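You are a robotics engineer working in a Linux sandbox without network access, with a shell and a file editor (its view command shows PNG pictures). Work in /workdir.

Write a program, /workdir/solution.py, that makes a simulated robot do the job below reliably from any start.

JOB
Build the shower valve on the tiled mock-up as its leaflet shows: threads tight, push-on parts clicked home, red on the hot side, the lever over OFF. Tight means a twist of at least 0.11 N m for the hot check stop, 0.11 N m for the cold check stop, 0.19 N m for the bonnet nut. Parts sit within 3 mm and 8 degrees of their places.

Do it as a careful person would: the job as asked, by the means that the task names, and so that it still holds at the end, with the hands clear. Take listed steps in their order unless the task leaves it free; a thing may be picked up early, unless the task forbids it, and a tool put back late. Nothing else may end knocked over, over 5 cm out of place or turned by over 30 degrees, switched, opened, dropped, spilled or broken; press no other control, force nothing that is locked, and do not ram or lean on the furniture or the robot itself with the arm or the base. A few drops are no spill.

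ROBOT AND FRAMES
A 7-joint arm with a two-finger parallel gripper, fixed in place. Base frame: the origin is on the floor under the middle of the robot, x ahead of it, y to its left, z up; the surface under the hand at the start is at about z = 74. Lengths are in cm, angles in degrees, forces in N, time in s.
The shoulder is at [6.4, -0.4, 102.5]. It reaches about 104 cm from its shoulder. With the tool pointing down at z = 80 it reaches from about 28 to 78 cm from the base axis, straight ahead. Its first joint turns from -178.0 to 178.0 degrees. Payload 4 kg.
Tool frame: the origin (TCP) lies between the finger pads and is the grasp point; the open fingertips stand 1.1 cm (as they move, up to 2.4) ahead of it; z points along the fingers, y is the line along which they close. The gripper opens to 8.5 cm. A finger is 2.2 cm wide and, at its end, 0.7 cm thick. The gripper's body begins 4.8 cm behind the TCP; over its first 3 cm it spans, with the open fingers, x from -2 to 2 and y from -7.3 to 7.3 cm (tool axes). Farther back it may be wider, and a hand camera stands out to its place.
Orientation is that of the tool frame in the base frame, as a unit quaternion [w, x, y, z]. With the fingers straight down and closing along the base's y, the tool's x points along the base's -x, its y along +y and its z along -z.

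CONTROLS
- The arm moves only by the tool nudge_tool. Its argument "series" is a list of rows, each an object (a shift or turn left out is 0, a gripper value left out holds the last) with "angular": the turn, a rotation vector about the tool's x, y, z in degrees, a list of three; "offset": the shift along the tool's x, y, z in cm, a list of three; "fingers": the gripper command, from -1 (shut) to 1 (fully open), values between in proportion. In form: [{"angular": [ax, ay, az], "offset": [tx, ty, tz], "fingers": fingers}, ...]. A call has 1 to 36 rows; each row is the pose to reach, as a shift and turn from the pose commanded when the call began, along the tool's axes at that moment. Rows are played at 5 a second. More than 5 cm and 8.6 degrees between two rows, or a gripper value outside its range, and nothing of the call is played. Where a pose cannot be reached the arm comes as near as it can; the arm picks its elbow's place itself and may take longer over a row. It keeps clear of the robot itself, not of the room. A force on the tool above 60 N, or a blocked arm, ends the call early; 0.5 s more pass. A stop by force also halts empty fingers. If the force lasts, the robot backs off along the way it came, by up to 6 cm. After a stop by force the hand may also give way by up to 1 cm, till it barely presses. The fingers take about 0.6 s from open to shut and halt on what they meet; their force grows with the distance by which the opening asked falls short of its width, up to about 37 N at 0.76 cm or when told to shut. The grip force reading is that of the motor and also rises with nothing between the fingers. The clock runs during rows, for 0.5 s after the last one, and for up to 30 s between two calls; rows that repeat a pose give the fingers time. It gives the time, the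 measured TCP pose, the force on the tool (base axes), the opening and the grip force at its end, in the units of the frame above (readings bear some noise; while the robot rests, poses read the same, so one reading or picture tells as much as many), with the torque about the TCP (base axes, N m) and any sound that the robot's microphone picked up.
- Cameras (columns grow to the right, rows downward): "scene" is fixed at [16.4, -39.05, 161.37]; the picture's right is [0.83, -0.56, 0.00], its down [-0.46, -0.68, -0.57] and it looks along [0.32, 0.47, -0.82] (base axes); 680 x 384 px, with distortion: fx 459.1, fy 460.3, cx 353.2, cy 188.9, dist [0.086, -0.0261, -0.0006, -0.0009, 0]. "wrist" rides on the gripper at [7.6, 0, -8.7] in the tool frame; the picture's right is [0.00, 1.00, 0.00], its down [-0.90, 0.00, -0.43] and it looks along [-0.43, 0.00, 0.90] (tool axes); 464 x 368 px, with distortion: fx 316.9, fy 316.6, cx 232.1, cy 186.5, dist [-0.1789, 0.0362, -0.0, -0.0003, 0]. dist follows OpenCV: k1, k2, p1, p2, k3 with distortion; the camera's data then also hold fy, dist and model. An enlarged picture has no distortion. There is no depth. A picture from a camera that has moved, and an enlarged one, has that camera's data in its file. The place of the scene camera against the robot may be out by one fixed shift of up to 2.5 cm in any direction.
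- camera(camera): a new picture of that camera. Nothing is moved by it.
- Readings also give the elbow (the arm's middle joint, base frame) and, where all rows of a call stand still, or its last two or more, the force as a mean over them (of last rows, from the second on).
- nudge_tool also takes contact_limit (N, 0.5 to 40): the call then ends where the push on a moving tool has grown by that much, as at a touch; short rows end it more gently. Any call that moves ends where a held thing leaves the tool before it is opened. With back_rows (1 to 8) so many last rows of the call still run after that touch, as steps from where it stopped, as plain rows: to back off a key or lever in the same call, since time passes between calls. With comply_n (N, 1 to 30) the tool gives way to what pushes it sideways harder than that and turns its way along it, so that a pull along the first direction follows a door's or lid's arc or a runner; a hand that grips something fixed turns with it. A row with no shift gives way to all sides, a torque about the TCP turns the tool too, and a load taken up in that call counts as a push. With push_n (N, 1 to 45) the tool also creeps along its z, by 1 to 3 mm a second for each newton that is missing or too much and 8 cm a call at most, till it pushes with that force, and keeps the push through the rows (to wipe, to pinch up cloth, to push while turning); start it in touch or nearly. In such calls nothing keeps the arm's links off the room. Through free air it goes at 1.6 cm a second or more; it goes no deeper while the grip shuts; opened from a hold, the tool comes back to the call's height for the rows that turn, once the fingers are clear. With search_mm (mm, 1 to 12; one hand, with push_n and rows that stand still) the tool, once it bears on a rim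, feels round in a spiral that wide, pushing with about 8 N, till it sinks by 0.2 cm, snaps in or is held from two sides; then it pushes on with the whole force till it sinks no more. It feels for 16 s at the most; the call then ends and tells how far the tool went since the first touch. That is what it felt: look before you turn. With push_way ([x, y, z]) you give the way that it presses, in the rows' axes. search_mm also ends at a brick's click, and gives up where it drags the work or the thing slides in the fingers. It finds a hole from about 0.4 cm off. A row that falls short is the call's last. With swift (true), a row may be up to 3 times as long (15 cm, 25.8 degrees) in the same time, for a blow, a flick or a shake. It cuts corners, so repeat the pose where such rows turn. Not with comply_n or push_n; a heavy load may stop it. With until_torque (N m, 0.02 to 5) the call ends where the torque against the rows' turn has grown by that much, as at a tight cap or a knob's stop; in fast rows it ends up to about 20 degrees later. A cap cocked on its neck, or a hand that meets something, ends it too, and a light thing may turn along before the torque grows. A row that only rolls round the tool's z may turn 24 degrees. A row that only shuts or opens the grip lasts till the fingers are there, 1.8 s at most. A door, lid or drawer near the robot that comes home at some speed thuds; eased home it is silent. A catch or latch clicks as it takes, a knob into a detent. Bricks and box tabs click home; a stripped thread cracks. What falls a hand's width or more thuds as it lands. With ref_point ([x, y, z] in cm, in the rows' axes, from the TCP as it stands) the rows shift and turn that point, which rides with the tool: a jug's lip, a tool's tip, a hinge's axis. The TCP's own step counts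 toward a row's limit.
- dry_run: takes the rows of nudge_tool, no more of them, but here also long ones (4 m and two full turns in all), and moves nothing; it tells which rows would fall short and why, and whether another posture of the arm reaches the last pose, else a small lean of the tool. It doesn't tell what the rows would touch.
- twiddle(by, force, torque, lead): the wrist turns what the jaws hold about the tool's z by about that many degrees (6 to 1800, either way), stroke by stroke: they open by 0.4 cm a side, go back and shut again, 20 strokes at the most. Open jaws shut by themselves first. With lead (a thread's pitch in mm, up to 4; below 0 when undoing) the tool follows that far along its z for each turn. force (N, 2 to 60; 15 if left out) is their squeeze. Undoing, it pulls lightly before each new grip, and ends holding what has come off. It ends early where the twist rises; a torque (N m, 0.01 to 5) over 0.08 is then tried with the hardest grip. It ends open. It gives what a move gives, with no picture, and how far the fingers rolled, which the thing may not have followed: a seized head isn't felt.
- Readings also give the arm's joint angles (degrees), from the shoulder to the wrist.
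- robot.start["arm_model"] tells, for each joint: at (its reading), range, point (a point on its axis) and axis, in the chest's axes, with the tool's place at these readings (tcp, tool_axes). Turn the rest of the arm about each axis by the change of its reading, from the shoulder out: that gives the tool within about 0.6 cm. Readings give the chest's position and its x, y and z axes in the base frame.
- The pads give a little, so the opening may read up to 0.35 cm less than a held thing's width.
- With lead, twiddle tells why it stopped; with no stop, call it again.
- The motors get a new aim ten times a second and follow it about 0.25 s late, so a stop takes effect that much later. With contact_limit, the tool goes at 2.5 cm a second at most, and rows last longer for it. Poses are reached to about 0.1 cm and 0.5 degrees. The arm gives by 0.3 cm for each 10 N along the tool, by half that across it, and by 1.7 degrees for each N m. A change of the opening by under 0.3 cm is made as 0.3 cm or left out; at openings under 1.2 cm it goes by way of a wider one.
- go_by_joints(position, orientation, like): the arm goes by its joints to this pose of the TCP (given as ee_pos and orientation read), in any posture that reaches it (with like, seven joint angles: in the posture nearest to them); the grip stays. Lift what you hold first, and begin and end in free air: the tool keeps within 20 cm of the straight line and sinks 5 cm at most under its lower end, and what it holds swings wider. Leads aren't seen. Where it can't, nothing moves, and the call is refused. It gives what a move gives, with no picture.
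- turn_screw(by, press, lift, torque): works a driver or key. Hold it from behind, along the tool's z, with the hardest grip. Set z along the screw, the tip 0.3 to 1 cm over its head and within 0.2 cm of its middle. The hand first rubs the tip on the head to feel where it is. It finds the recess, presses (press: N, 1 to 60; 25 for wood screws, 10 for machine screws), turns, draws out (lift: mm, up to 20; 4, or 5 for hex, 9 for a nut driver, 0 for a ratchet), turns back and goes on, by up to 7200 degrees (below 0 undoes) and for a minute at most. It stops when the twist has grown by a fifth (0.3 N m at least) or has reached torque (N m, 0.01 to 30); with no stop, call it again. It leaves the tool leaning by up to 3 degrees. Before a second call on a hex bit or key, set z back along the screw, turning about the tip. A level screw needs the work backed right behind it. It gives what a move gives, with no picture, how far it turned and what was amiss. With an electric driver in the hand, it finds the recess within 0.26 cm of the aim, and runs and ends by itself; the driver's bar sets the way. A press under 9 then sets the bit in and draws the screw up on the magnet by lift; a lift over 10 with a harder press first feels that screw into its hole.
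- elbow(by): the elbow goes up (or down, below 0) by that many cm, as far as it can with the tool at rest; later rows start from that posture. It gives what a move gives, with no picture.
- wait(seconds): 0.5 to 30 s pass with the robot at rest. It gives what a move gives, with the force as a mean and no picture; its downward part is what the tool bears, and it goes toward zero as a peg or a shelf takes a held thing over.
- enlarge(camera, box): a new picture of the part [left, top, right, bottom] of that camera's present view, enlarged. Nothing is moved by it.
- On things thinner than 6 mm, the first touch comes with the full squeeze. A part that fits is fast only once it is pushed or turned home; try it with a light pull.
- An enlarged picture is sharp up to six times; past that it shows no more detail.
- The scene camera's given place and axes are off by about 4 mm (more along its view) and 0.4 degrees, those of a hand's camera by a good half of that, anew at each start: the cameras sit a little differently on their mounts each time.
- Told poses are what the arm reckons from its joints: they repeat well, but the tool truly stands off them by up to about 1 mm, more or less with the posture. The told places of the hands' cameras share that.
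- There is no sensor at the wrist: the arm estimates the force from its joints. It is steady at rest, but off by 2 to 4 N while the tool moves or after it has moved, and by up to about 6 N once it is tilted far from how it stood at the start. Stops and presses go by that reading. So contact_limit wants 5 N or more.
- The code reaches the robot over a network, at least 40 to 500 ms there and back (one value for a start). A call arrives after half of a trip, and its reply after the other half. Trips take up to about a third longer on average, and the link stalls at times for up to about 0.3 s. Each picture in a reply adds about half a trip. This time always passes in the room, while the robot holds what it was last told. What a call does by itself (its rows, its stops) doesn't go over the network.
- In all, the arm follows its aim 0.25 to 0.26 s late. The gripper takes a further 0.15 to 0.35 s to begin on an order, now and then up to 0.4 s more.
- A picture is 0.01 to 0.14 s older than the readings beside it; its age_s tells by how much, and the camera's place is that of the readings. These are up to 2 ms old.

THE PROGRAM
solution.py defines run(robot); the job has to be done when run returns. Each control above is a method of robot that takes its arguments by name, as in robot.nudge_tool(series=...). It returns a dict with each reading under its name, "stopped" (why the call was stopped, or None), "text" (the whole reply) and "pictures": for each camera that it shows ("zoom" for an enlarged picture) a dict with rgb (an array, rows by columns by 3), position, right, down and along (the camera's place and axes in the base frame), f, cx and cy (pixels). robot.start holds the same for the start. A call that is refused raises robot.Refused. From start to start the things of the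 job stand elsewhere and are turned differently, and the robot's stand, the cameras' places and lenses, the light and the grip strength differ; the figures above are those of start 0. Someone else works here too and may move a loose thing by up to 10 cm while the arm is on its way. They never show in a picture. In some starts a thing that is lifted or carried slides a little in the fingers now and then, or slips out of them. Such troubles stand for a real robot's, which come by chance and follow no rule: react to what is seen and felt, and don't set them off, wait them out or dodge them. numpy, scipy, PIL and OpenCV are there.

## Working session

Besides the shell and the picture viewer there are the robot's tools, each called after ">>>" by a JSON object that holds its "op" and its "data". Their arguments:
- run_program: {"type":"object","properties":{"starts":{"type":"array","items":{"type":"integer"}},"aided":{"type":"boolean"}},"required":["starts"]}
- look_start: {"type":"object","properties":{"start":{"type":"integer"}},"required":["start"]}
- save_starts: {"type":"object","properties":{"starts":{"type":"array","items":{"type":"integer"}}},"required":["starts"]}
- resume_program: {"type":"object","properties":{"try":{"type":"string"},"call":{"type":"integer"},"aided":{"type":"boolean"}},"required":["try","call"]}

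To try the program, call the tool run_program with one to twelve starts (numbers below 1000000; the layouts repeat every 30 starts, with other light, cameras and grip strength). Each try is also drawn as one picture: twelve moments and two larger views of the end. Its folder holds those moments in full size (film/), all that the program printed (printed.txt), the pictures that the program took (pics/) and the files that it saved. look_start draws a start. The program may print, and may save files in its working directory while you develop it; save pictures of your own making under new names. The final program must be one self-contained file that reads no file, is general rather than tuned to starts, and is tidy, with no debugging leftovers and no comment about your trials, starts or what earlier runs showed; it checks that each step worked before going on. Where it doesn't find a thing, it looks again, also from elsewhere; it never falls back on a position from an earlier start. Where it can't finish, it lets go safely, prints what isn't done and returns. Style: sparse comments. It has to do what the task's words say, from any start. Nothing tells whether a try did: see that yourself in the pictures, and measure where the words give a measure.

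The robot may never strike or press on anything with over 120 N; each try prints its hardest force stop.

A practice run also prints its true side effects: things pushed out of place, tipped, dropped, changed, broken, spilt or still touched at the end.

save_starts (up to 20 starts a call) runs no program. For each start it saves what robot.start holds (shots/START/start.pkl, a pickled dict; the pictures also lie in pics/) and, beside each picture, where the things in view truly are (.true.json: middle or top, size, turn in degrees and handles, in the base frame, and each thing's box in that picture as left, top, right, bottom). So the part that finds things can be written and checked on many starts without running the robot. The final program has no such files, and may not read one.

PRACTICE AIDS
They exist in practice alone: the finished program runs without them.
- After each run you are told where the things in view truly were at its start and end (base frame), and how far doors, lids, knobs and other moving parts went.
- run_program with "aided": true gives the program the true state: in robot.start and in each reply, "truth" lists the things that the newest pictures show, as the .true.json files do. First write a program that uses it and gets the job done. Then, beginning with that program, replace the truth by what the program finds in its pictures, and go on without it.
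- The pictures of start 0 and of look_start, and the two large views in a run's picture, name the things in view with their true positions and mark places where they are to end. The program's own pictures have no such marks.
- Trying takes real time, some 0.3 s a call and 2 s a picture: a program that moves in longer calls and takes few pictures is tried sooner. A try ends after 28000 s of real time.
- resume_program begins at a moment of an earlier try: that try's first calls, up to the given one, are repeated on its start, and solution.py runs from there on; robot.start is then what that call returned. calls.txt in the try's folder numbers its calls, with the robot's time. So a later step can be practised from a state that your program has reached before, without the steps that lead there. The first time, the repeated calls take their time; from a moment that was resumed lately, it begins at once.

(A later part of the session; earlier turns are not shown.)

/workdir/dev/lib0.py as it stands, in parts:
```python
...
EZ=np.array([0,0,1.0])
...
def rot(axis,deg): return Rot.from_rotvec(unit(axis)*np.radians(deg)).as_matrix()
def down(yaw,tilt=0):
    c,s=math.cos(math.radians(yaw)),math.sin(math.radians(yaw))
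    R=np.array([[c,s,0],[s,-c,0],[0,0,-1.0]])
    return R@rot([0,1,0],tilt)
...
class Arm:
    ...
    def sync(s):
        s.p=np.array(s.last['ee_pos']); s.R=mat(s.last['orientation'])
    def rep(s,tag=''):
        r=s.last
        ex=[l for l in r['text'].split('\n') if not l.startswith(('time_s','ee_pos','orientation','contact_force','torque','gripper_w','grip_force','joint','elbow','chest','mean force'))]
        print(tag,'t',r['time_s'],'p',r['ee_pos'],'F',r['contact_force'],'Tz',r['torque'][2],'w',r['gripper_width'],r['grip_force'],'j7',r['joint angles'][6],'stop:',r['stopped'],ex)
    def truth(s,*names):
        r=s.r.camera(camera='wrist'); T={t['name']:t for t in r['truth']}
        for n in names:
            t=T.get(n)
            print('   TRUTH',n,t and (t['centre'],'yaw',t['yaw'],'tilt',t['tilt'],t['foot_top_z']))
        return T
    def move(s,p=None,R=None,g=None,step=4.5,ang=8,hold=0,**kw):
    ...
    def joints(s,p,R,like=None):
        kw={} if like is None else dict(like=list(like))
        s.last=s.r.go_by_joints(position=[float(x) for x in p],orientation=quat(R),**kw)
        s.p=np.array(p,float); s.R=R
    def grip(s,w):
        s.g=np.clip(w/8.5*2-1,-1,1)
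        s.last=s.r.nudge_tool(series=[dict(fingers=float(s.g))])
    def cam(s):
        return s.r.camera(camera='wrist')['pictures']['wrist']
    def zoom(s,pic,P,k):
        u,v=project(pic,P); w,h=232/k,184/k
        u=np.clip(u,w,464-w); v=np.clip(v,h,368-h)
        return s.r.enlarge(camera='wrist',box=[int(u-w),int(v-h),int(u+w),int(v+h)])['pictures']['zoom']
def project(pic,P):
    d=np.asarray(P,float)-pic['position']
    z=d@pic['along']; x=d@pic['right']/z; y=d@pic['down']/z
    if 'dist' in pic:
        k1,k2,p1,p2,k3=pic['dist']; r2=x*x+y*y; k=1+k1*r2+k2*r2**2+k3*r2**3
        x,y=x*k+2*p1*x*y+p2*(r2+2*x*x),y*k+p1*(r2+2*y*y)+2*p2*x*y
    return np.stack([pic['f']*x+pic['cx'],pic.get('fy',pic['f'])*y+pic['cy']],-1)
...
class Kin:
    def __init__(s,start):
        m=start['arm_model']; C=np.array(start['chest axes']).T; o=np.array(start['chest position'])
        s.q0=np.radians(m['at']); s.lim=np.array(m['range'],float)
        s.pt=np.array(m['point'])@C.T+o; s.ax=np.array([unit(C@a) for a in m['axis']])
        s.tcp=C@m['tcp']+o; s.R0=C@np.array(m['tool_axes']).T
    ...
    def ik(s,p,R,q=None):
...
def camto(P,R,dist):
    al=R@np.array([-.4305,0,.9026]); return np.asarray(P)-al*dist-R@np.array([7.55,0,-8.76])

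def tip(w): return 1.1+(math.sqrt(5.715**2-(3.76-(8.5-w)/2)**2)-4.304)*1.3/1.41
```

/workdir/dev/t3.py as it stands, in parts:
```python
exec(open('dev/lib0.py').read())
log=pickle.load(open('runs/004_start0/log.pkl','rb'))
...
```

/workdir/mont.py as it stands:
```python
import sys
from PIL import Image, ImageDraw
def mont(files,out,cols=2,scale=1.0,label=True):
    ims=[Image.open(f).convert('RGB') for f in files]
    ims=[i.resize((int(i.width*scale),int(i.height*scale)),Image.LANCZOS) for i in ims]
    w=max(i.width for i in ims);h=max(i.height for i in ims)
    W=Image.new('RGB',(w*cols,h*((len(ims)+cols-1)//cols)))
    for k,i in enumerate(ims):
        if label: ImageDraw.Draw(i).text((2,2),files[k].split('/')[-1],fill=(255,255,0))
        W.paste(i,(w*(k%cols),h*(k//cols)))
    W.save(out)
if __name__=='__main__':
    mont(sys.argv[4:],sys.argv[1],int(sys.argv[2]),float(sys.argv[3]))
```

```bash
cd /workdir; python3 - <<'E'
s=open('dev/lib0.py').read()
s=s.replace("'stop:',r['stopped'],ex)","[e[:110] for e in ex])")
s=s.replace("m=start['arm_model']; C=np.array(start['chest axes']).T; o=np.array(start['chest position'])","m=start.get('arm_model',MODEL); C=np.eye(3); o=np.array([0,0,102.48])")
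import pickle
s+='MODEL='+repr(pickle.load(open('shots/0/start.pkl','rb'))['arm_model'])+'\n'
s+='''
class Dev(Arm):
    def __init__(s,robot):
        Arm.__init__(s,robot); s.K=Kin(robot.start)
    def go(s,p,R):
        p=np.array(p,float); q=s.K.ik(p,R); s.joints(p,R,q)
    def up(s,z): s.move([s.p[0],s.p[1],z])
    def settle(s):
        goal=s.p.copy()
        for i in range(2):
            e=goal-s.last['ee_pos']
            if np.linalg.norm(e[:2])<.035: break
            s.move(s.p+np.r_[e[:2],0],hold=1)
    def vz(s,P,k):
        R=s.R
        pic=dict(position=s.p+R@np.array([7.55,0,-8.76]),right=R[:,1],down=R@[-.9026,0,-.4305],along=R@[-.4305,0,.9026],f=316.9,cx=232,cy=186)
        return s.zoom(pic,np.array(P,float),k)
    def pick(s,c,d,ztip,yaw,z=86):
        s.go([c[0],c[1],max(z,s.p[2]-4)],down(yaw)); s.grip(min(8.5,d+1.8)); s.move([c[0],c[1],ztip+tip(d)],hold=1); s.grip(0); s.rep('grip')
B=np.array([60.053-.06,7.898+.07,79.82])
'''
open('dev/lib0.py','w').write(s)
E
cat > dev/e4.py <<'E'
def run(robot):
    a=Dev(robot)
    a.up(90)
    n='cold check stop'; c=[44.5,4.1]
    a.pick(c,2.1,74.9,0); a.up(87); S=B+[0,-5.55,0]
    a.move([S[0],S[1],87]); a.move([S[0],S[1],83.8],hold=1); a.settle(); a.rep('above'); a.vz(a.p+[0,0,-2.5],3)
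    a.move([S[0],S[1],81],step=.1,contact_limit=6); a.rep('down'); a.truth(n)
    for t in (.15,.2,.3):
        a.last=robot.twiddle(by=1500,lead=1.5,torque=t); a.rep(f'tw {t}'); a.truth(n)
    a.sync(); a.up(92)
    # leaflet details and the far end of the spline
    R=down(175,-25); a.go([62,0,100],R)
    pic=a.cam()
    for P in ([84,-8,86],[84,22,86],[81,12,80]): a.vz(P,3.5)
    c=np.array([59.8,-26.3,74.9]); R=down(-43,-10); a.go(camto(c,R,26),R); a.vz(c,6)
    # cartridge
    n='mixer cartridge'; c=np.array([64.1,-17.9,75.75]); d=rot(EZ,-116)@[1,0,0]
    R=down(-116+180,50); g=c-d*(4.25-2.0); g[2]=75.2
    p=g-R[:,2]*tip(3.5)
    a.go(p+[0,0,12],R); a.grip(5.3); a.move(p,hold=1); a.rep('at'); a.vz(c,1.8); a.grip(0); a.rep('grip'); a.truth(n); a.up(88)
    R2=down(70,-40); Q=R2@R.T; foot=Q@(c-d*4.25-p)
    a.move(np.array([46,-8,80])-foot,R2); a.rep('turned'); a.truth(n); a.vz(a.p,1.8)
    a.move(np.array([46,-8,74.6])-foot)
    a.move(np.array([46,-8,73.5])-foot,step=.1,contact_limit=6); a.rep('down'); a.truth(n)
    a.grip(5.5); a.truth(n); a.move(a.p-a.R[:,2]*5); a.up(95); a.truth(n)
    a.go([46,-8,92],down(0)); a.vz([46,-8,78],2); a.truth(n)
E
cat dev/lib0.py dev/e4.py > solution.py
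```

```text
(no output)
```

>>> {"op": "resume_program", "data": {"try": "005_start0", "call": 40, "aided": true}}

```text
start 0: the program ran to its end; ended at 331 s after 46 calls; force stops 0; side effects: none; picture: runs/006_start0/film.png
truly, at the start (base frame, cm): scald limit ring middle [65.2, -5.6, 74.8], turned 154.0 degrees; chrome sleeve middle [36.8, -20.5, 76.5], turned 81.0 degrees; shower trim plate middle [42.2, 24.6, 75.6], turned 90.0 degrees; hot check stop middle [35.2, -13.2, 75.0], turned 112.0 degrees; cold check stop middle [44.5, 4.1, 75.0], turned -56.0 degrees; mixer cartridge middle [64.1, -17.9, 75.7], turned -116.0 degrees; bonnet nut middle [56.7, -8.6, 75.3], turned 31.0 degrees; handle spline middle [59.8, -26.3, 74.9], turned 137.0 degrees; shower lever middle [71.3, 30.3, 75.8], turned 8.0 degrees; index cap middle [78.6, -19.4, 74.7], turned 144.0 degrees; air fill nipple middle [52.0, 54.2, 77.4], turned -90.0 degrees; hammer arrestor middle [59.0, 54.2, 78.9], turned -90.0 degrees; blue riser pipe middle [52.0, 60.8, 77.6], turned -90.0 degrees; test gauge middle [66.0, 54.2, 78.6], turned -90.0 degrees; red riser pipe middle [59.0, 60.8, 77.6], turned -90.0 degrees
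truly, at the end (base frame, cm): scald limit ring middle [65.2, -5.6, 74.8], turned 154.0 degrees; chrome sleeve middle [36.8, -20.5, 76.5], turned 81.0 degrees; shower trim plate middle [42.2, 24.6, 75.6], turned 90.0 degrees; mixer cartridge middle [46.1, -7.9, 78.2], turned 69.0 degrees; bonnet nut middle [56.7, -8.6, 75.3], turned 31.0 degrees; handle spline middle [59.8, -26.3, 74.9], turned 137.0 degrees; index cap middle [78.6, -19.4, 74.7], turned 144.0 degrees
grip t 165.6 p [44.52, 4.11, 77.3] F [1.4, -1.4, -0.6] Tz -0.09 w 2.09 36.8 j7 -6.9 []
above t 169.7 p [59.99, 2.44, 83.77] F [-0.8, -0.4, -2.3] Tz -0.16 w 2.09 37.1 j7 -2.7 []
down t 172.9 p [59.98, 2.49, 82.98] F [0.9, 0.2, 1.3] Tz -0.2 w 2.05 37.1 j7 -2.7 ['stopped in row 11: the force on the tool changed by as much as was asked; the commanded pose now lies on the r']
   TRUTH cold check stop ([60.0, 2.5, 80.7], 'yaw', -56.0, 'tilt', 0, [79.7, 81.7])
tw 0.15 t 234.7 p [59.94, 2.51, 82.76] F [-0.9, 0.4, 0.1] Tz -0.03 w 3.15 0.2 j7 -162.3 ['fingers rolled: 910.0', 'strokes: 6']
   TRUTH cold check stop ([60.0, 2.5, 80.3], 'yaw', 113.0, 'tilt', 0, [79.3, 81.3])
tw 0.2 t 260.7 p [60.0, 2.48, 82.77] F [-2.2, -1.2, -1.8] Tz -0.1 w 3.12 0.0 j7 -107.4 ['fingers rolled: 144.0', 'strokes: 3', 'stopped: the twist at the wrist rose to the torque asked for']
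   TRUTH cold check stop ([60.0, 2.5, 80.2], 'yaw', -54.0, 'tilt', 0, [79.2, 81.2])
tw 0.3 t 273.2 p [59.95, 2.45, 82.78] F [-0.7, -0.2, -0.7] Tz -0.17 w 3.15 0.0 j7 -117.8 ['fingers rolled: 2.0', 'strokes: 2', 'stopped: the twist at the wrist rose to the torque asked for']
   TRUTH cold check stop ([60.0, 2.5, 80.2], 'yaw', -55.0, 'tilt', 0, [79.2, 81.2])
at t 312.4 p [64.31, -17.46, 76.65] F [1.0, 0.4, -2.7] Tz -0.06 w 5.36 0.0 j7 130.3 []
grip t 314.4 p [64.33, -17.45, 76.66] F [1.3, 0.4, -2.6] Tz -0.06 w 3.5 36.6 j7 130.2 []
   TRUTH mixer cartridge ([64.1, -17.9, 75.8], 'yaw', 167.0, 'tilt', 90, [74.0, 77.5])
turned t 319.1 p [46.3, -7.15, 83.82] F [-1.1, 0.8, -0.5] Tz 0.08 w 3.5 37.1 j7 57.9 []
   TRUTH mixer cartridge ([46.0, -8.0, 84.3], 'yaw', 70.0, 'tilt', 0, [80.0, 88.6])
down t 322.2 p [46.38, -7.2, 78.48] F [-1.5, -0.4, 0.1] Tz 0.06 w 3.5 36.7 j7 57.7 ['stopped in row 4: the force on the tool changed by as much as was asked; the commanded pose now lies on the ro']
   TRUTH mixer cartridge ([46.0, -8.1, 79.0], 'yaw', 70.0, 'tilt', 2, [74.7, 83.3])
   TRUTH mixer cartridge ([46.1, -7.9, 78.2], 'yaw', 69.0, 'tilt', 0, [74.0, 82.5])
   TRUTH mixer cartridge ([46.1, -7.9, 78.2], 'yaw', 69.0, 'tilt', 0, [74.0, 82.5])
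   TRUTH mixer cartridge ([46.1, -7.9, 78.2], 'yaw', 69.0, 'tilt', 0, [74.0, 82.5])
```

```bash
cd /workdir; P=runs/006_start0/pics; ls $P/*zoom.png | tr '\n' ' '; python3 mont.py pics/m.png 4 1.0 $(ls $P/*zoom.png)
```

```text
runs/006_start0/pics/063_zoom.png runs/006_start0/pics/079_zoom.png runs/006_start0/pics/080_zoom.png runs/006_start0/pics/081_zoom.png runs/006_start0/pics/083_zoom.png runs/006_start0/pics/088_zoom.png runs/006_start0/pics/094_zoom.png runs/006_start0/pics/105_zoom.png 
```

View /workdir/pics/m.png

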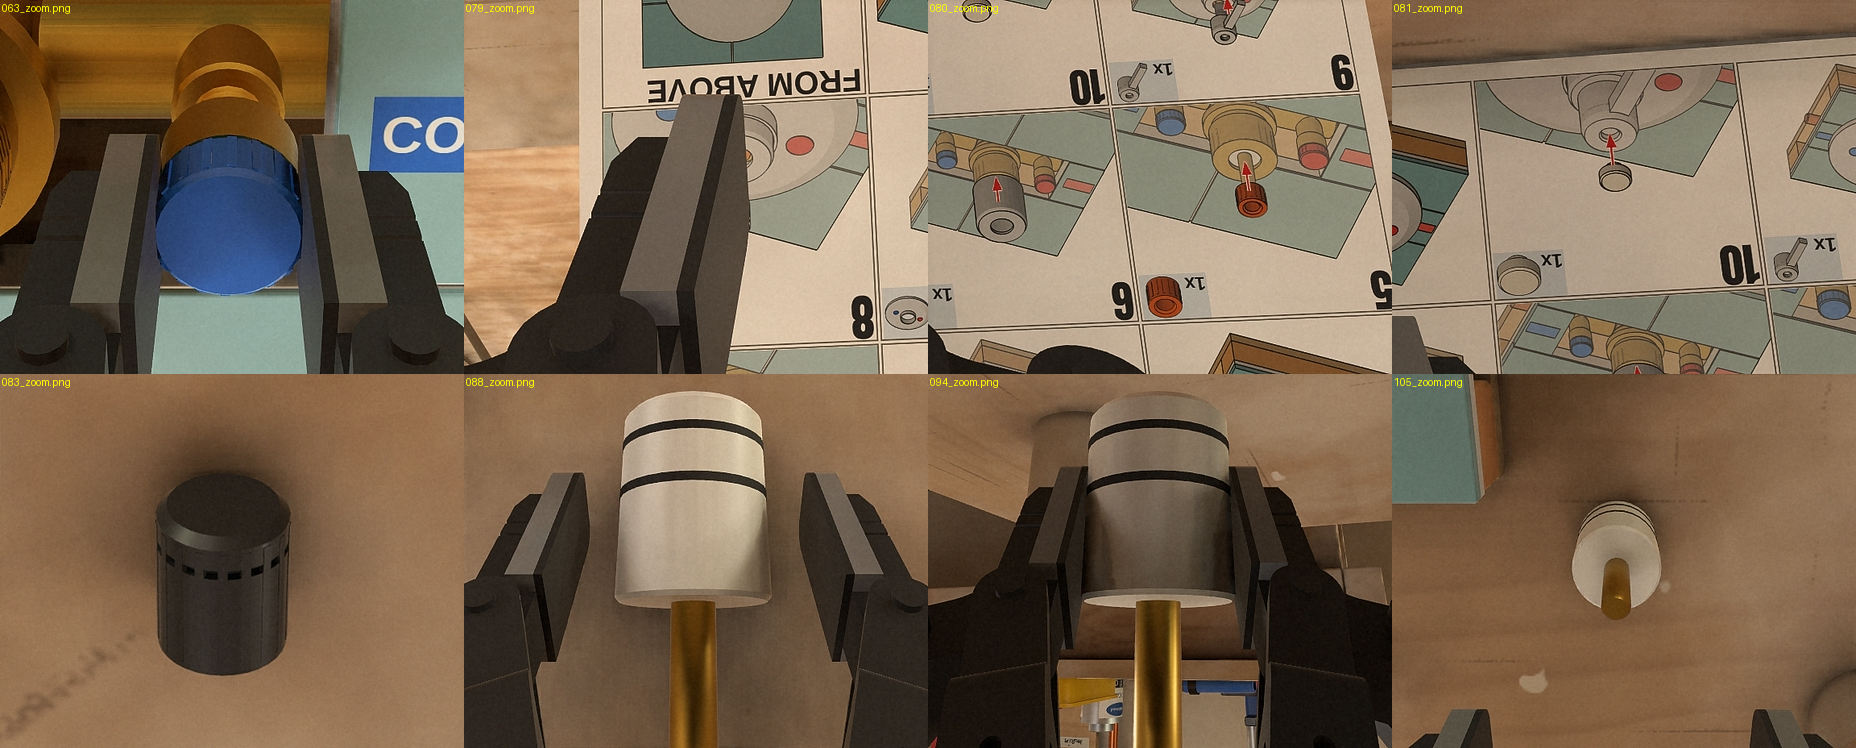

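```bash
cd /workdir; tail -3 runs/006_start0/calls.txt; cat > dev/e5.py <<'E'
def run(robot):
    a=Dev(robot)
    def insert(n,ztip_over_bottom,d,zstart,zend,push=True,zc=92):
        off=ztip_over_bottom+tip(d)
        a.up(zc+off-4); a.move([B[0],B[1],zc+off-4]); a.move([B[0],B[1],zstart+off],hold=1); a.settle(); a.rep('above'); a.vz(a.p+[0,0,-off+1],2.2)
        a.move([a.p[0],a.p[1],zend+off],step=.15,contact_limit=6); a.rep(f"down bottom={a.last['ee_pos'][2]-off:.2f}"); a.truth(n)
        if push:
            for f in (12,25,40):
                a.last=robot.nudge_tool(series=[{}]*6,push_n=f); a.sync(); a.rep(f"push {f} bottom={a.last['ee_pos'][2]-off:.2f}")
                if 'click' in a.last['text']: break
            a.truth(n); a.grip(d+1.5); a.truth(n)
    n='mixer cartridge'; a.pick([46.1,-7.9],3.5,77.2,0,92); insert(n,3.2,3.5,81.6,76,zc=88); a.up(94); a.vz(B+[0,0,3],2.2)
    n='bonnet nut'; a.pick([56.7,-8.6],4.7,74.9,0,92); insert(n,.9,4.7,88,78,False,zc=93)
    for t in (.25,.25):
        a.last=robot.twiddle(by=1500,lead=1.5,torque=t); a.rep(f'tw {t}'); a.truth(n,'mixer cartridge')
        if a.last['stopped']: break
    a.sync(); a.up(94); a.vz(B+[0,0,3],2.2)
    n='scald limit ring'; a.pick([65.2,-5.6],2.1,74.6,-90,92); a.up(93); a.move(R=down(0)); insert(n,.6,2.1,88,80,zc=93); a.up(94); a.vz(B+[0,0,3],2.2)
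    n='chrome sleeve'; a.pick([36.8,-20.5],5.3,77,0,92); insert(n,3,5.3,88,78,zc=93); a.up(94); a.vz(B+[0,0,3],2.2)
E
cat dev/lib0.py dev/e5.py > solution.py
```

```text
84 330.1 s go_by_joints
85 330.3 s enlarge
86 330.6 s camera
```

>>> {"op": "resume_program", "data": {"try": "006_start0", "call": 84, "aided": true}}

```text
start 0: the program ran to its end; ended at 478 s after 76 calls; force stops 2, the hardest at 79 N; side effects: none; picture: runs/007_start0/film.png
truly, at the start (base frame, cm): scald limit ring middle [65.2, -5.6, 74.8], turned 154.0 degrees; chrome sleeve middle [36.8, -20.5, 76.5], turned 81.0 degrees; shower trim plate middle [42.2, 24.6, 75.6], turned 90.0 degrees; hot check stop middle [35.2, -13.2, 75.0], turned 112.0 degrees; cold check stop middle [44.5, 4.1, 75.0], turned -56.0 degrees; mixer cartridge middle [64.1, -17.9, 75.7], turned -116.0 degrees; bonnet nut middle [56.7, -8.6, 75.3], turned 31.0 degrees; handle spline middle [59.8, -26.3, 74.9], turned 137.0 degrees; shower lever middle [71.3, 30.3, 75.8], turned 8.0 degrees; index cap middle [78.6, -19.4, 74.7], turned 144.0 degrees; air fill nipple middle [52.0, 54.2, 77.4], turned -90.0 degrees; hammer arrestor middle [59.0, 54.2, 78.9], turned -90.0 degrees; blue riser pipe middle [52.0, 60.8, 77.6], turned -90.0 degrees; test gauge middle [66.0, 54.2, 78.6], turned -90.0 degrees; red riser pipe middle [59.0, 60.8, 77.6], turned -90.0 degrees
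truly, at the end (base frame, cm): scald limit ring middle [60.2, 8.3, 78.8], turned -141.0 degrees; chrome sleeve middle [41.1, -26.1, 76.5], turned -108.0 degrees; shower trim plate middle [42.2, 24.6, 75.6], turned 90.0 degrees; hot check stop middle [60.0, 13.5, 80.2], turned 120.0 degrees; cold check stop middle [60.0, 2.5, 80.2], turned -55.0 degrees; mixer cartridge middle [63.5, -14.6, 75.8], turned 153.0 degrees; bonnet nut middle [56.7, -8.6, 75.3], turned 31.0 degrees; handle spline middle [59.8, -26.3, 74.9], turned 137.0 degrees; shower lever middle [71.3, 30.3, 75.8], turned 8.0 degrees; index cap middle [78.6, -19.4, 74.7], turned 144.0 degrees; shower valve leaflet middle [88.9, 8.0, 87.3], turned -90.0 degrees
ed: the twist at the wrist rose to the torque asked for']
   TRUTH bonnet nut ([56.7, -8.6, 75.3], 'yaw', 31.0, 'tilt', 0, [74.0, 76.7])
   TRUTH mixer cartridge ([63.5, -14.6, 75.8], 'yaw', 153.0, 'tilt', 90, [73.7, 77.8])
grip t 403.1 p [65.24, -5.6, 77.0] F [-0.8, 0.1, -1.4] Tz -0.05 w 2.09 36.5 j7 -83.6 ['stops so far: 6, the hardest at 79 N']
above t 413.3 p [59.94, 7.9, 91.05] F [-0.5, 0.3, -0.3] Tz 0.07 w 2.09 36.7 j7 -18.4 ['stops so far: 6, the hardest at 79 N']
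down bottom=80.59 t 425.6 p [59.99, 7.94, 83.57] F [0.2, -0.4, 0.0] Tz -0.06 w 2.09 37.4 j7 -19.7 ['stops so far: 6, the hardest at 79 N', 'stopped in row 17: the force on the tool changed by as much as was asked; the commanded pose now lies on the r']
   TRUTH scald limit ring ([60.0, 7.9, 81.4], 'yaw', -115.0, 'tilt', 0, [80.6, 82.2])
push 12 bottom=80.57 t 427.9 p [60.0, 7.96, 83.55] F [-3.0, -0.9, 11.2] Tz -0.12 w 2.09 36.6 j7 -20.1 ['stops so far: 6, the hardest at 79 N']
push 25 bottom=80.56 t 429.8 p [59.99, 7.98, 83.54] F [-7.6, -1.2, 24.5] Tz -0.13 w 2.09 36.2 j7 -20.5 ['stops so far: 6, the hardest at 79 N']
push 40 bottom=80.55 t 431.7 p [59.99, 7.98, 83.53] F [-11.9, -0.9, 40.5] Tz -0.16 w 2.09 36.5 j7 -20.6 ['stops so far: 6, the hardest at 79 N']
   TRUTH scald limit ring ([60.0, 7.9, 81.3], 'yaw', -116.0, 'tilt', 1, [80.5, 82.2])
   TRUTH scald limit ring ([60.0, 8.2, 78.8], 'yaw', -141.0, 'tilt', 0, [78.0, 79.6])
grip t 444.2 p [36.8, -20.53, 78.99] F [-2.4, -1.1, 1.8] Tz 0.0 w 5.21 36.1 j7 33.8 ['stops so far: 6, the hardest at 79 N']
above t 450.5 p [59.97, 7.96, 93.04] F [-2.2, -0.2, 2.0] Tz -0.15 w 0.0 22.4 j7 -10.8 ['stops so far: 6, the hardest at 79 N']
down bottom=78.00 t 465.5 p [59.95, 7.94, 83.01] F [-0.4, -1.9, 0.2] Tz -0.1 w 0.0 21.8 j7 -11.2 ['stops so far: 6, the hardest at 79 N']
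   TRUTH chrome sleeve ([41.1, -26.1, 76.5], 'yaw', -108.0, 'tilt', 180, [74.0, 79.0])
push 12 bottom=76.96 t 467.6 p [60.03, 7.97, 81.97] F [-3.6, -1.6, 13.0] Tz -0.09 w 0.0 26.7 j7 -11.3 ['stops so far: 6, the hardest at 79 N']
push 25 bottom=76.96 t 469.5 p [60.03, 7.96, 81.97] F [-6.9, -1.3, 24.2] Tz -0.09 w 0.0 26.9 j7 -11.3 ['stops so far: 6, the hardest at 79 N']
push 40 bottom=76.95 t 471.4 p [60.05, 7.97, 81.96] F [-13.1, -3.3, 39.8] Tz -0.09 w 0.0 26.6 j7 -11.3 ['stops so far: 6, the hardest at 79 N']
   TRUTH chrome sleeve ([41.1, -26.1, 76.5], 'yaw', -108.0, 'tilt', 180, [74.0, 79.0])
   TRUTH chrome sleeve ([41.1, -26.1, 76.5], 'yaw', -108.0, 'tilt', 180, [74.0, 79.0])
```

```bash
cd /workdir; R=runs/007_start0; P=$R/pics; head -22 $R/printed.txt | cut -c1-260; tail -1 $R/calls.txt; python3 mont.py pics/m.png 4 1.0 $(ls $P/*zoom.png)
```

```text
grip t 336.7 p [46.06, -7.9, 79.5] F [-1.1, -0.9, -2.0] Tz -0.02 w 0.0 29.6 j7 12.0 []
above t 342.5 p [60.02, 7.96, 87.11] F [0.2, -0.7, -1.8] Tz -0.07 w 0.0 29.5 j7 -8.1 []
down bottom=75.97 t 351.8 p [60.03, 7.97, 81.44] F [-0.9, 0.0, 0.5] Tz 0.04 w 0.0 29.8 j7 -8.2 []
   TRUTH mixer cartridge ([63.5, -14.6, 75.8], 'yaw', 153.0, 'tilt', 90, [73.7, 77.8])
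push 12 bottom=74.91 t 353.9 p [60.04, 7.97, 80.38] F [-5.1, -1.7, 13.4] Tz 0.05 w 0.0 29.6 j7 -8.1 []
push 25 bottom=74.91 t 355.8 p [60.04, 7.97, 80.38] F [-9.1, -2.4, 25.3] Tz 0.05 w 0.0 30.1 j7 -8.1 []
push 40 bottom=74.91 t 357.7 p [60.04, 7.97, 80.38] F [-14.6, -3.2, 40.4] Tz 0.06 w 0.0 29.3 j7 -8.1 []
   TRUTH mixer cartridge ([63.5, -14.6, 75.8], 'yaw', 153.0, 'tilt', 90, [73.7, 77.8])
   TRUTH mixer cartridge ([63.5, -14.6, 75.8], 'yaw', 153.0, 'tilt', 90, [73.7, 77.8])
grip t 373.8 p [60.19, 6.23, 82.39] F [-7.6, -2.9, 6.9] Tz 0.35 w 0.8 36.9 j7 -5.0 ['stops so far: 3, the hardest at 79 N']
above t 378.6 p [60.35, 6.3, 82.58] F [1.7, 0.3, -4.1] Tz 0.08 w 0.72 36.4 j7 -7.6 ['stops so far: 6, the hardest at 79 N', 'stopped in row 3: the arm was blocked (hand on something outside); the commanded pose is now the measured one']
down bottom=79.57 t 380.6 p [60.35, 6.3, 82.58] F [-0.3, 0.5, -1.6] Tz 0.05 w 0.72 37.1 j7 -7.5 ['stops so far: 6, the hardest at 79 N', 'stopped in row 5: the force on the tool changed by as much as was asked; the commanded pose now lies on the ro']
   TRUTH bonnet nut ([56.7, -8.6, 75.3], 'yaw', 31.0, 'tilt', 0, [74.0, 76.7])
tw 0.25 t 392.1 p [60.35, 6.3, 82.58] F [-0.6, -0.2, -0.6] Tz -0.08 w 1.41 0.1 j7 -6.6 ['stops so far: 6, the hardest at 79 N', 'fingers rolled: 0.0', 'strokes: 2', 'stopped: the twist at the wrist rose to the torque asked for']
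   TRUTH bonnet nut ([56.7, -8.6, 75.3], 'yaw', 31.0, 'tilt', 0, [74.0, 76.7])
   TRUTH mixer cartridge ([63.5, -14.6, 75.8], 'yaw', 153.0, 'tilt', 90, [73.7, 77.8])
grip t 403.1 p [65.24, -5.6, 77.0] F [-0.8, 0.1, -1.4] Tz -0.05 w 2.09 36.5 j7 -83.6 ['stops so far: 6, the hardest at 79 N']
above t 413.3 p [59.94, 7.9, 91.05] F [-0.5, 0.3, -0.3] Tz 0.07 w 2.09 36.7 j7 -18.4 ['stops so far: 6, the hardest at 79 N']
down bottom=80.59 t 425.6 p [59.99, 7.94, 83.57] F [0.2, -0.4, 0.0] Tz -0.06 w 2.09 37.4 j7 -19.7 ['stops so far: 6, the hardest at 79 N', 'stopped in row 17: the force on the tool changed by as much as was asked; the commanded pose now lies on the r']
   TRUTH scald limit ring ([60.0, 7.9, 81.4], 'yaw', -115.0, 'tilt', 0, [80.6, 82.2])
push 12 bottom=80.57 t 427.9 p [60.0, 7.96, 83.55] F [-3.0, -0.9, 11.2] Tz -0.12 w 2.09 36.6 j7 -20.1 ['stops so far: 6, the hardest at 79 N']
push 25 bottom=80.56 t 429.8 p [59.99, 7.98, 83.54] F [-7.6, -1.2, 24.5] Tz -0.13 w 2.09 36.2 j7 -20.5 ['stops so far: 6, the hardest at 79 N']
160 477.7 s enlarge
```

View /workdir/pics/m.png

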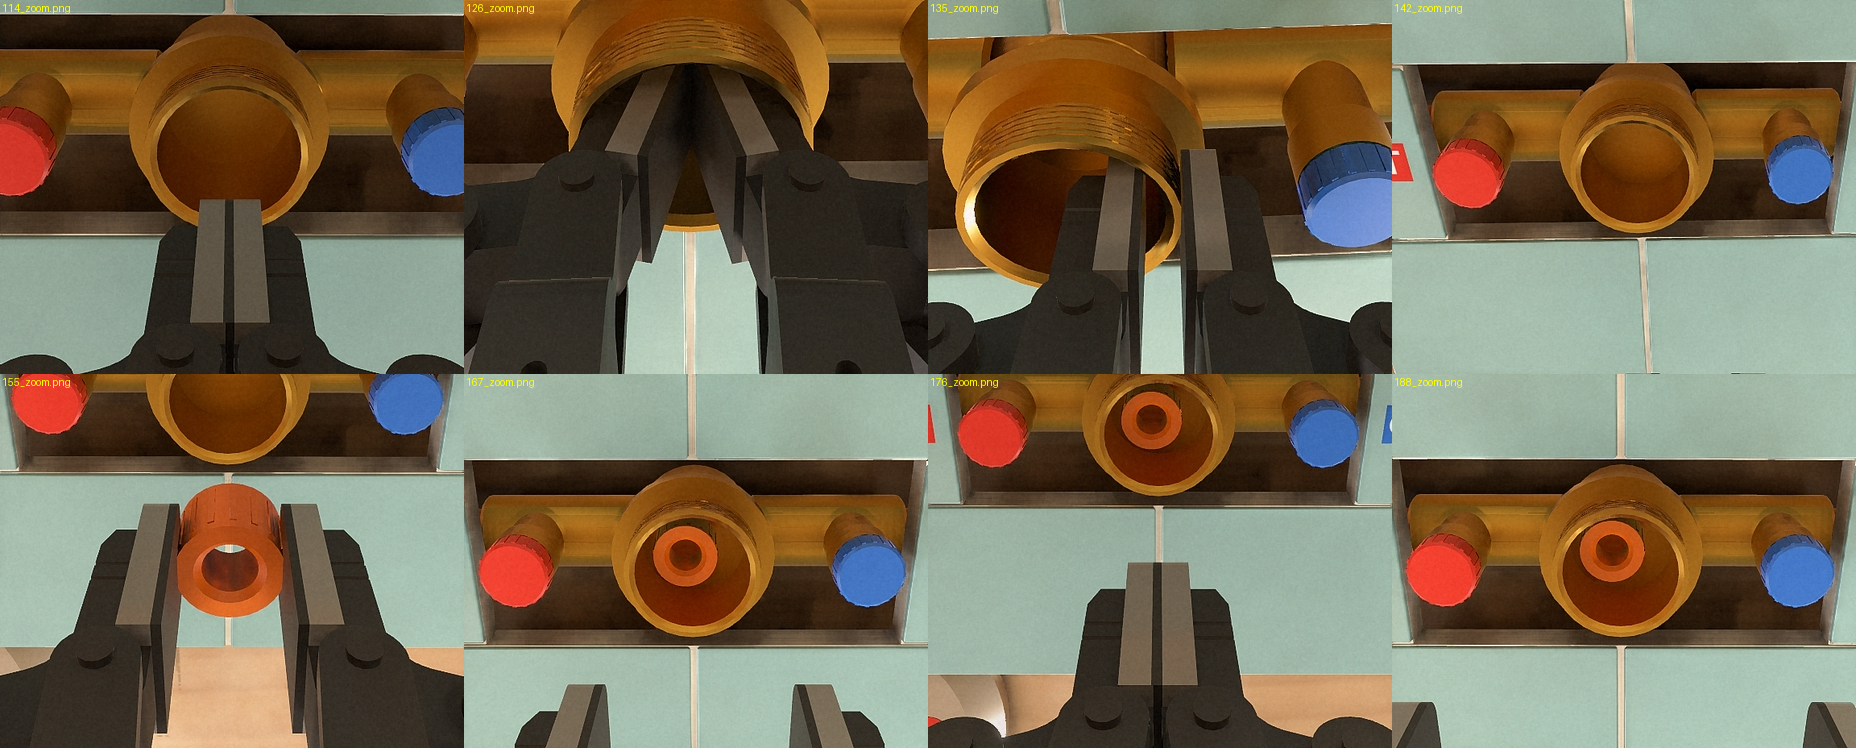

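```bash
cd /workdir; R=runs/007_start0; ls $R/film | tr '\n' ' '; sed -n '66,92p;140,150p' $R/calls.txt | tr '\n' ';'; sed -n '66,86p' runs/006_start0/calls.txt | tr '\n' ';'; ls $R/pics | head -8; grep -n "" $R/printed.txt | sed -n '24,34p' | cut -c1-200
```

```text
00_105s.png 01_156s.png 02_234s.png 03_260s.png 04_274s.png 05_309s.png 06_332s.png 07_371s.png 08_392s.png 09_413s.png 10_459s.png 11_478s.png 66 309.0 s go_by_joints;67 310.4 s nudge_tool;68 311.9 s nudge_tool;69 312.1 s enlarge;70 314.0 s nudge_tool;71 314.2 s camera;72 315.6 s nudge_tool;73 316.0 s nudge_tool;74 316.2 s camera;75 316.5 s enlarge;76 317.6 s nudge_tool;77 320.5 s nudge_tool;78 320.7 s camera;79 322.3 s nudge_tool;80 322.4 s camera;81 323.6 s nudge_tool;82 324.9 s nudge_tool;83 325.1 s camera;84 331.5 s go_by_joints;85 332.4 s go_by_joints;86 333.4 s nudge_tool;87 334.8 s nudge_tool;88 336.7 s nudge_tool;89 338.2 s nudge_tool;90 340.6 s nudge_tool;91 342.5 s nudge_tool;92 342.7 s enlarge;140 435.9 s enlarge;141 439.4 s go_by_joints;142 440.7 s nudge_tool;143 442.2 s nudge_tool;144 444.2 s nudge_tool;145 445.8 s nudge_tool;146 447.4 s nudge_tool;147 449.4 s nudge_tool;148 450.5 s nudge_tool;149 450.6 s enlarge;150 458.6 s nudge_tool;66 309.6 s go_by_joints;67 310.9 s nudge_tool;68 312.4 s nudge_tool;69 312.5 s enlarge;70 314.4 s nudge_tool;71 314.6 s camera;72 316.0 s nudge_tool;73 319.1 s nudge_tool;74 319.3 s camera;75 319.5 s enlarge;76 320.7 s nudge_tool;77 322.2 s nudge_tool;78 322.4 s camera;79 323.7 s nudge_tool;80 323.9 s camera;81 325.1 s nudge_tool;82 326.4 s nudge_tool;83 326.6 s camera;84 330.1 s go_by_joints;85 330.3 s enlarge;86 330.6 s camera;114_zoom.json
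114_zoom.png
118_wrist.json
118_wrist.png
122_wrist.json
122_wrist.png
124_wrist.json
124_wrist.png
24:   TRUTH scald limit ring ([60.0, 7.9, 81.3], 'yaw', -116.0, 'tilt', 1, [80.5, 82.2])
25:   TRUTH scald limit ring ([60.0, 8.2, 78.8], 'yaw', -141.0, 'tilt', 0, [78.0, 79.6])
26:grip t 444.2 p [36.8, -20.53, 78.99] F [-2.4, -1.1, 1.8] Tz 0.0 w 5.21 36.1 j7 33.8 ['stops so far: 6, the hardest at 79 N']
27:above t 450.5 p [59.97, 7.96, 93.04] F [-2.2, -0.2, 2.0] Tz -0.15 w 0.0 22.4 j7 -10.8 ['stops so far: 6, the hardest at 79 N']
28:down bottom=78.00 t 465.5 p [59.95, 7.94, 83.01] F [-0.4, -1.9, 0.2] Tz -0.1 w 0.0 21.8 j7 -11.2 ['stops so far: 6, the hardest at 79 N']
29:   TRUTH chrome sleeve ([41.1, -26.1, 76.5], 'yaw', -108.0, 'tilt', 180, [74.0, 79.0])
30:push 12 bottom=76.96 t 467.6 p [60.03, 7.97, 81.97] F [-3.6, -1.6, 13.0] Tz -0.09 w 0.0 26.7 j7 -11.3 ['stops so far: 6, the hardest at 79 N']
31:push 25 bottom=76.96 t 469.5 p [60.03, 7.96, 81.97] F [-6.9, -1.3, 24.2] Tz -0.09 w 0.0 26.9 j7 -11.3 ['stops so far: 6, the hardest at 79 N']
32:push 40 bottom=76.95 t 471.4 p [60.05, 7.97, 81.96] F [-13.1, -3.3, 39.8] Tz -0.09 w 0.0 26.6 j7 -11.3 ['stops so far: 6, the hardest at 79 N']
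33:   TRUTH chrome sleeve ([41.1, -26.1, 76.5], 'yaw', -108.0, 'tilt', 180, [74.0, 79.0])
34:   TRUTH chrome sleeve ([41.1, -26.1, 76.5], 'yaw', -108.0, 'tilt', 180, [74.0, 79.0])
```

View /workdir/runs/007_start0/film.png

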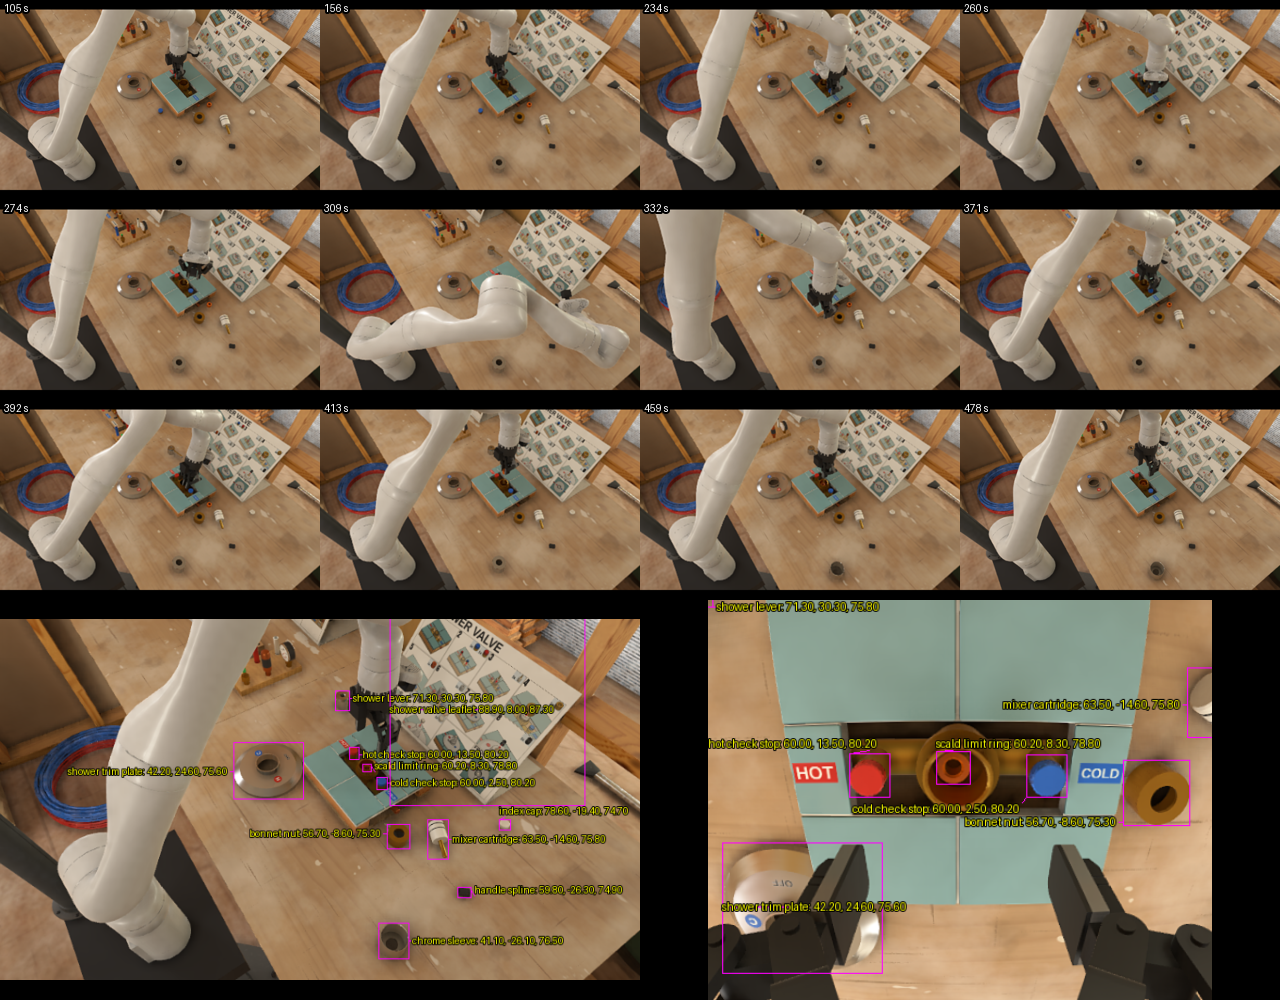

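```bash
cd /workdir; cat > dev/t4.py <<'E'
exec(open('dev/lib0.py').read())
import json
from PIL import Image
def rectify(pic,x0,y0,n,m,res,z):
    X,Y=np.meshgrid(x0+res*np.arange(n),y0+res*np.arange(m),indexing='ij')
    P=np.stack([X,Y,0*X+z],-1); uv=project(pic,P).astype(np.float32)
    d=P-pic['position']; uv[(d@pic['along'])<.6*np.linalg.norm(d,axis=-1)]=-9
    return cv2.remap(pic['rgb'],uv[...,0],uv[...,1],cv2.INTER_LINEAR).astype(np.float32)
def spot(pic):
    res=.5; im=rectify(pic,-10,-100,240,400,res,79.8)
    r,g,b=np.moveaxis(im+4,-1,0)
    teal=np.clip((g-r)/(g+r)/.04,0,1)*np.clip((g-b)/(g+b)/.02+2,0,1)
    k=np.arange(-36,37)*res; X,Y=np.meshgrid(k,k,indexing='ij'); best=(-1,)
    for yaw in range(0,180,4):
        c,s=math.cos(math.radians(yaw)),math.sin(math.radians(yaw)); u,v=abs(X*c+Y*s),abs(Y*c-X*s)
        slot=(u<3.1)&(v<7.2); m=np.maximum(u,v); tile=(m<11)&~slot; rim=(m>11)&(m<13)
        T=tile/tile.sum()-.4*slot/slot.sum()-.4*rim/rim.sum()
        S=cv2.filter2D(teal,-1,T.astype(np.float32)); i,j=np.unravel_index(S.argmax(),S.shape)
        if S[i,j]>best[0]: best=(S[i,j],i,j,yaw)
    sc,i,j,yaw=best; v=rot(EZ,yaw)[:2,1]*9.35/res
    red=cv2.GaussianBlur((r-b)/(r+b),(0,0),1.2)
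    h=red[int(round(i+v[0])),int(round(j+v[1]))]-red[int(round(i-v[0])),int(round(j-v[1]))]
    if h<0: yaw-=180
    return sc,np.array([-10+i*res,-100+j*res]),yaw,h
if __name__=='__main__':
  rel={}
  for s in range(20):
    d=pickle.load(open(f'shots/{s}/start.pkl','rb'))
    sc,p,yaw,h=spot(d['pictures']['scene'])
    print(s,round(float(sc),2),p,yaw,round(float(h),2),'r',np.hypot(p[0]-6,p[1]).round(1),'wrist',[np.round(x,2) for x in spot(d['pictures']['wrist'])[:3]])
    for t in json.load(open(f'shots/{s}/pics/000_scene.true.json'))['things']:
        Q=rot(EZ,45 if s in(3,6,8,18) else 0)[:2,:2]
        rel.setdefault(t['name'],[]).append(np.r_[Q@(t['centre'][:2]-p),np.hypot(t['centre'][0]-6,t['centre'][1])])
  for n,v in rel.items(): v=np.array(v); print(n,v.min(0).round(),v.max(0).round())
E
python3 dev/t4.py
```

```text
0 0.96 [59.5 10. ] 0 0.51 r 54.4 wrist [np.float32(0.51), array([60.,  8.]), np.int64(0)]
1 0.96 [60.5 -2.5] 0 0.52 r 54.6 wrist [np.float32(0.9), array([60., -2.]), np.int64(0)]
2 0.93 [65.   1.5] 0 0.46 r 59.0 wrist [np.float32(0.59), array([64.5,  2.5]), np.int64(0)]
3 0.89 [ 43.5 -46.5] -44 -0.47 r 59.7 wrist [np.float32(0.61), array([ 45. , -47.5]), np.int64(-44)]
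4 0.95 [61.5  8.5] 0 0.56 r 56.1 wrist [np.float32(0.38), array([60.,  7.]), np.int64(0)]
5 0.91 [66.  0.] 0 0.41 r 60.0 wrist [np.float32(0.44), array([64.5,  3. ]), np.int64(0)]
6 0.9 [ 50.  -40.5] -44 -0.48 r 59.8 wrist [np.float32(0.89), array([ 51.5, -40.5]), np.int64(-44)]
7 0.93 [62.  -1.5] 0 0.4 r 56.0 wrist [np.float32(0.56), array([60.5, -2. ]), np.int64(0)]
8 0.89 [ 57. -37.] -44 -0.41 r 63.0 wrist [np.float32(0.89), array([ 54.5, -36.5]), np.int64(-44)]
9 0.93 [61.  -1.5] 0 0.46 r 55.0 wrist [np.float32(0.42), array([60. , -2.5]), np.int64(-180)]
10 0.95 [60.5 -1.5] 0 0.46 r 54.5 wrist [np.float32(0.26), array([59.5,  1. ]), np.int64(0)]
11 0.94 [61.5 -7.5] 0 0.48 r 56.0 wrist [np.float32(0.94), array([60., -7.]), np.int64(0)]
12 0.92 [61.5 10. ] 0 0.46 r 56.4 wrist [np.float32(0.52), array([59.5,  8. ]), np.int64(0)]
13 0.92 [59.5 -2.5] 0 0.48 r 53.6 wrist [np.float32(0.69), array([59.5, -1.5]), np.int64(0)]
14 0.91 [61.5 10.5] 0 0.39 r 56.5 wrist [np.float32(0.8), array([60.,  8.]), np.int64(0)]
15 0.94 [66.5  5. ] 0 0.48 r 60.7 wrist [np.float32(0.84), array([65.,  3.]), np.int64(0)]
16 0.96 [61.5 28. ] 0 0.49 r 62.2 wrist [np.float32(0.86), array([60., 28.]), np.int64(0)]
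17 0.89 [60.5  3.5] 0 0.42 r 54.6 wrist [np.float32(0.44), array([60.,  3.]), np.int64(0)]
18 0.89 [ 49.5 -42. ] -44 -0.48 r 60.5 wrist [np.float32(0.72), array([ 48., -44.]), np.int64(-44)]
19 0.93 [62.   9.5] 0 0.42 r 56.8 wrist [np.float32(0.83), array([60.,  8.]), np.int64(0)]
scald limit ring [-28. -42.  38.] [19. -4. 82.]
chrome sleeve [-23. -44.  37.] [23.  2. 83.]
shower trim plate [-21.  15.  39.] [-0. 28. 69.]
hot check stop [-24. -44.  32.] [13. 14. 78.]
cold check stop [-20. -40.  39.] [17. -6. 78.]
mixer cartridge [-27. -40.  29.] [17.  4. 87.]
bonnet nut [-31. -43.  31.] [20.  1. 78.]
handle spline [-26. -36.  31.] [18. -9. 84.]
shower lever [-18.   7.  41.] [26. 38. 86.]
index cap [-25. -38.  32.] [19. -7. 82.]
air fill nipple [-10.  44.  64.] [-7. 47. 71.]
hammer arrestor [-3. 44. 69.] [ 0. 47. 76.]
blue riser pipe [-10.  51.  69.] [-7. 53. 76.]
test gauge [ 4. 44. 75.] [ 7. 46. 81.]
red riser pipe [-3. 51. 73.] [-0. 52. 81.]
shower valve leaflet [23.  2. 77.] [26.  4. 86.]
blue pex stub [-30. -73.  70.] [-30. -73.  70.]
white riser pipe [ 4. 52. 79.] [ 4. 52. 79.]
```

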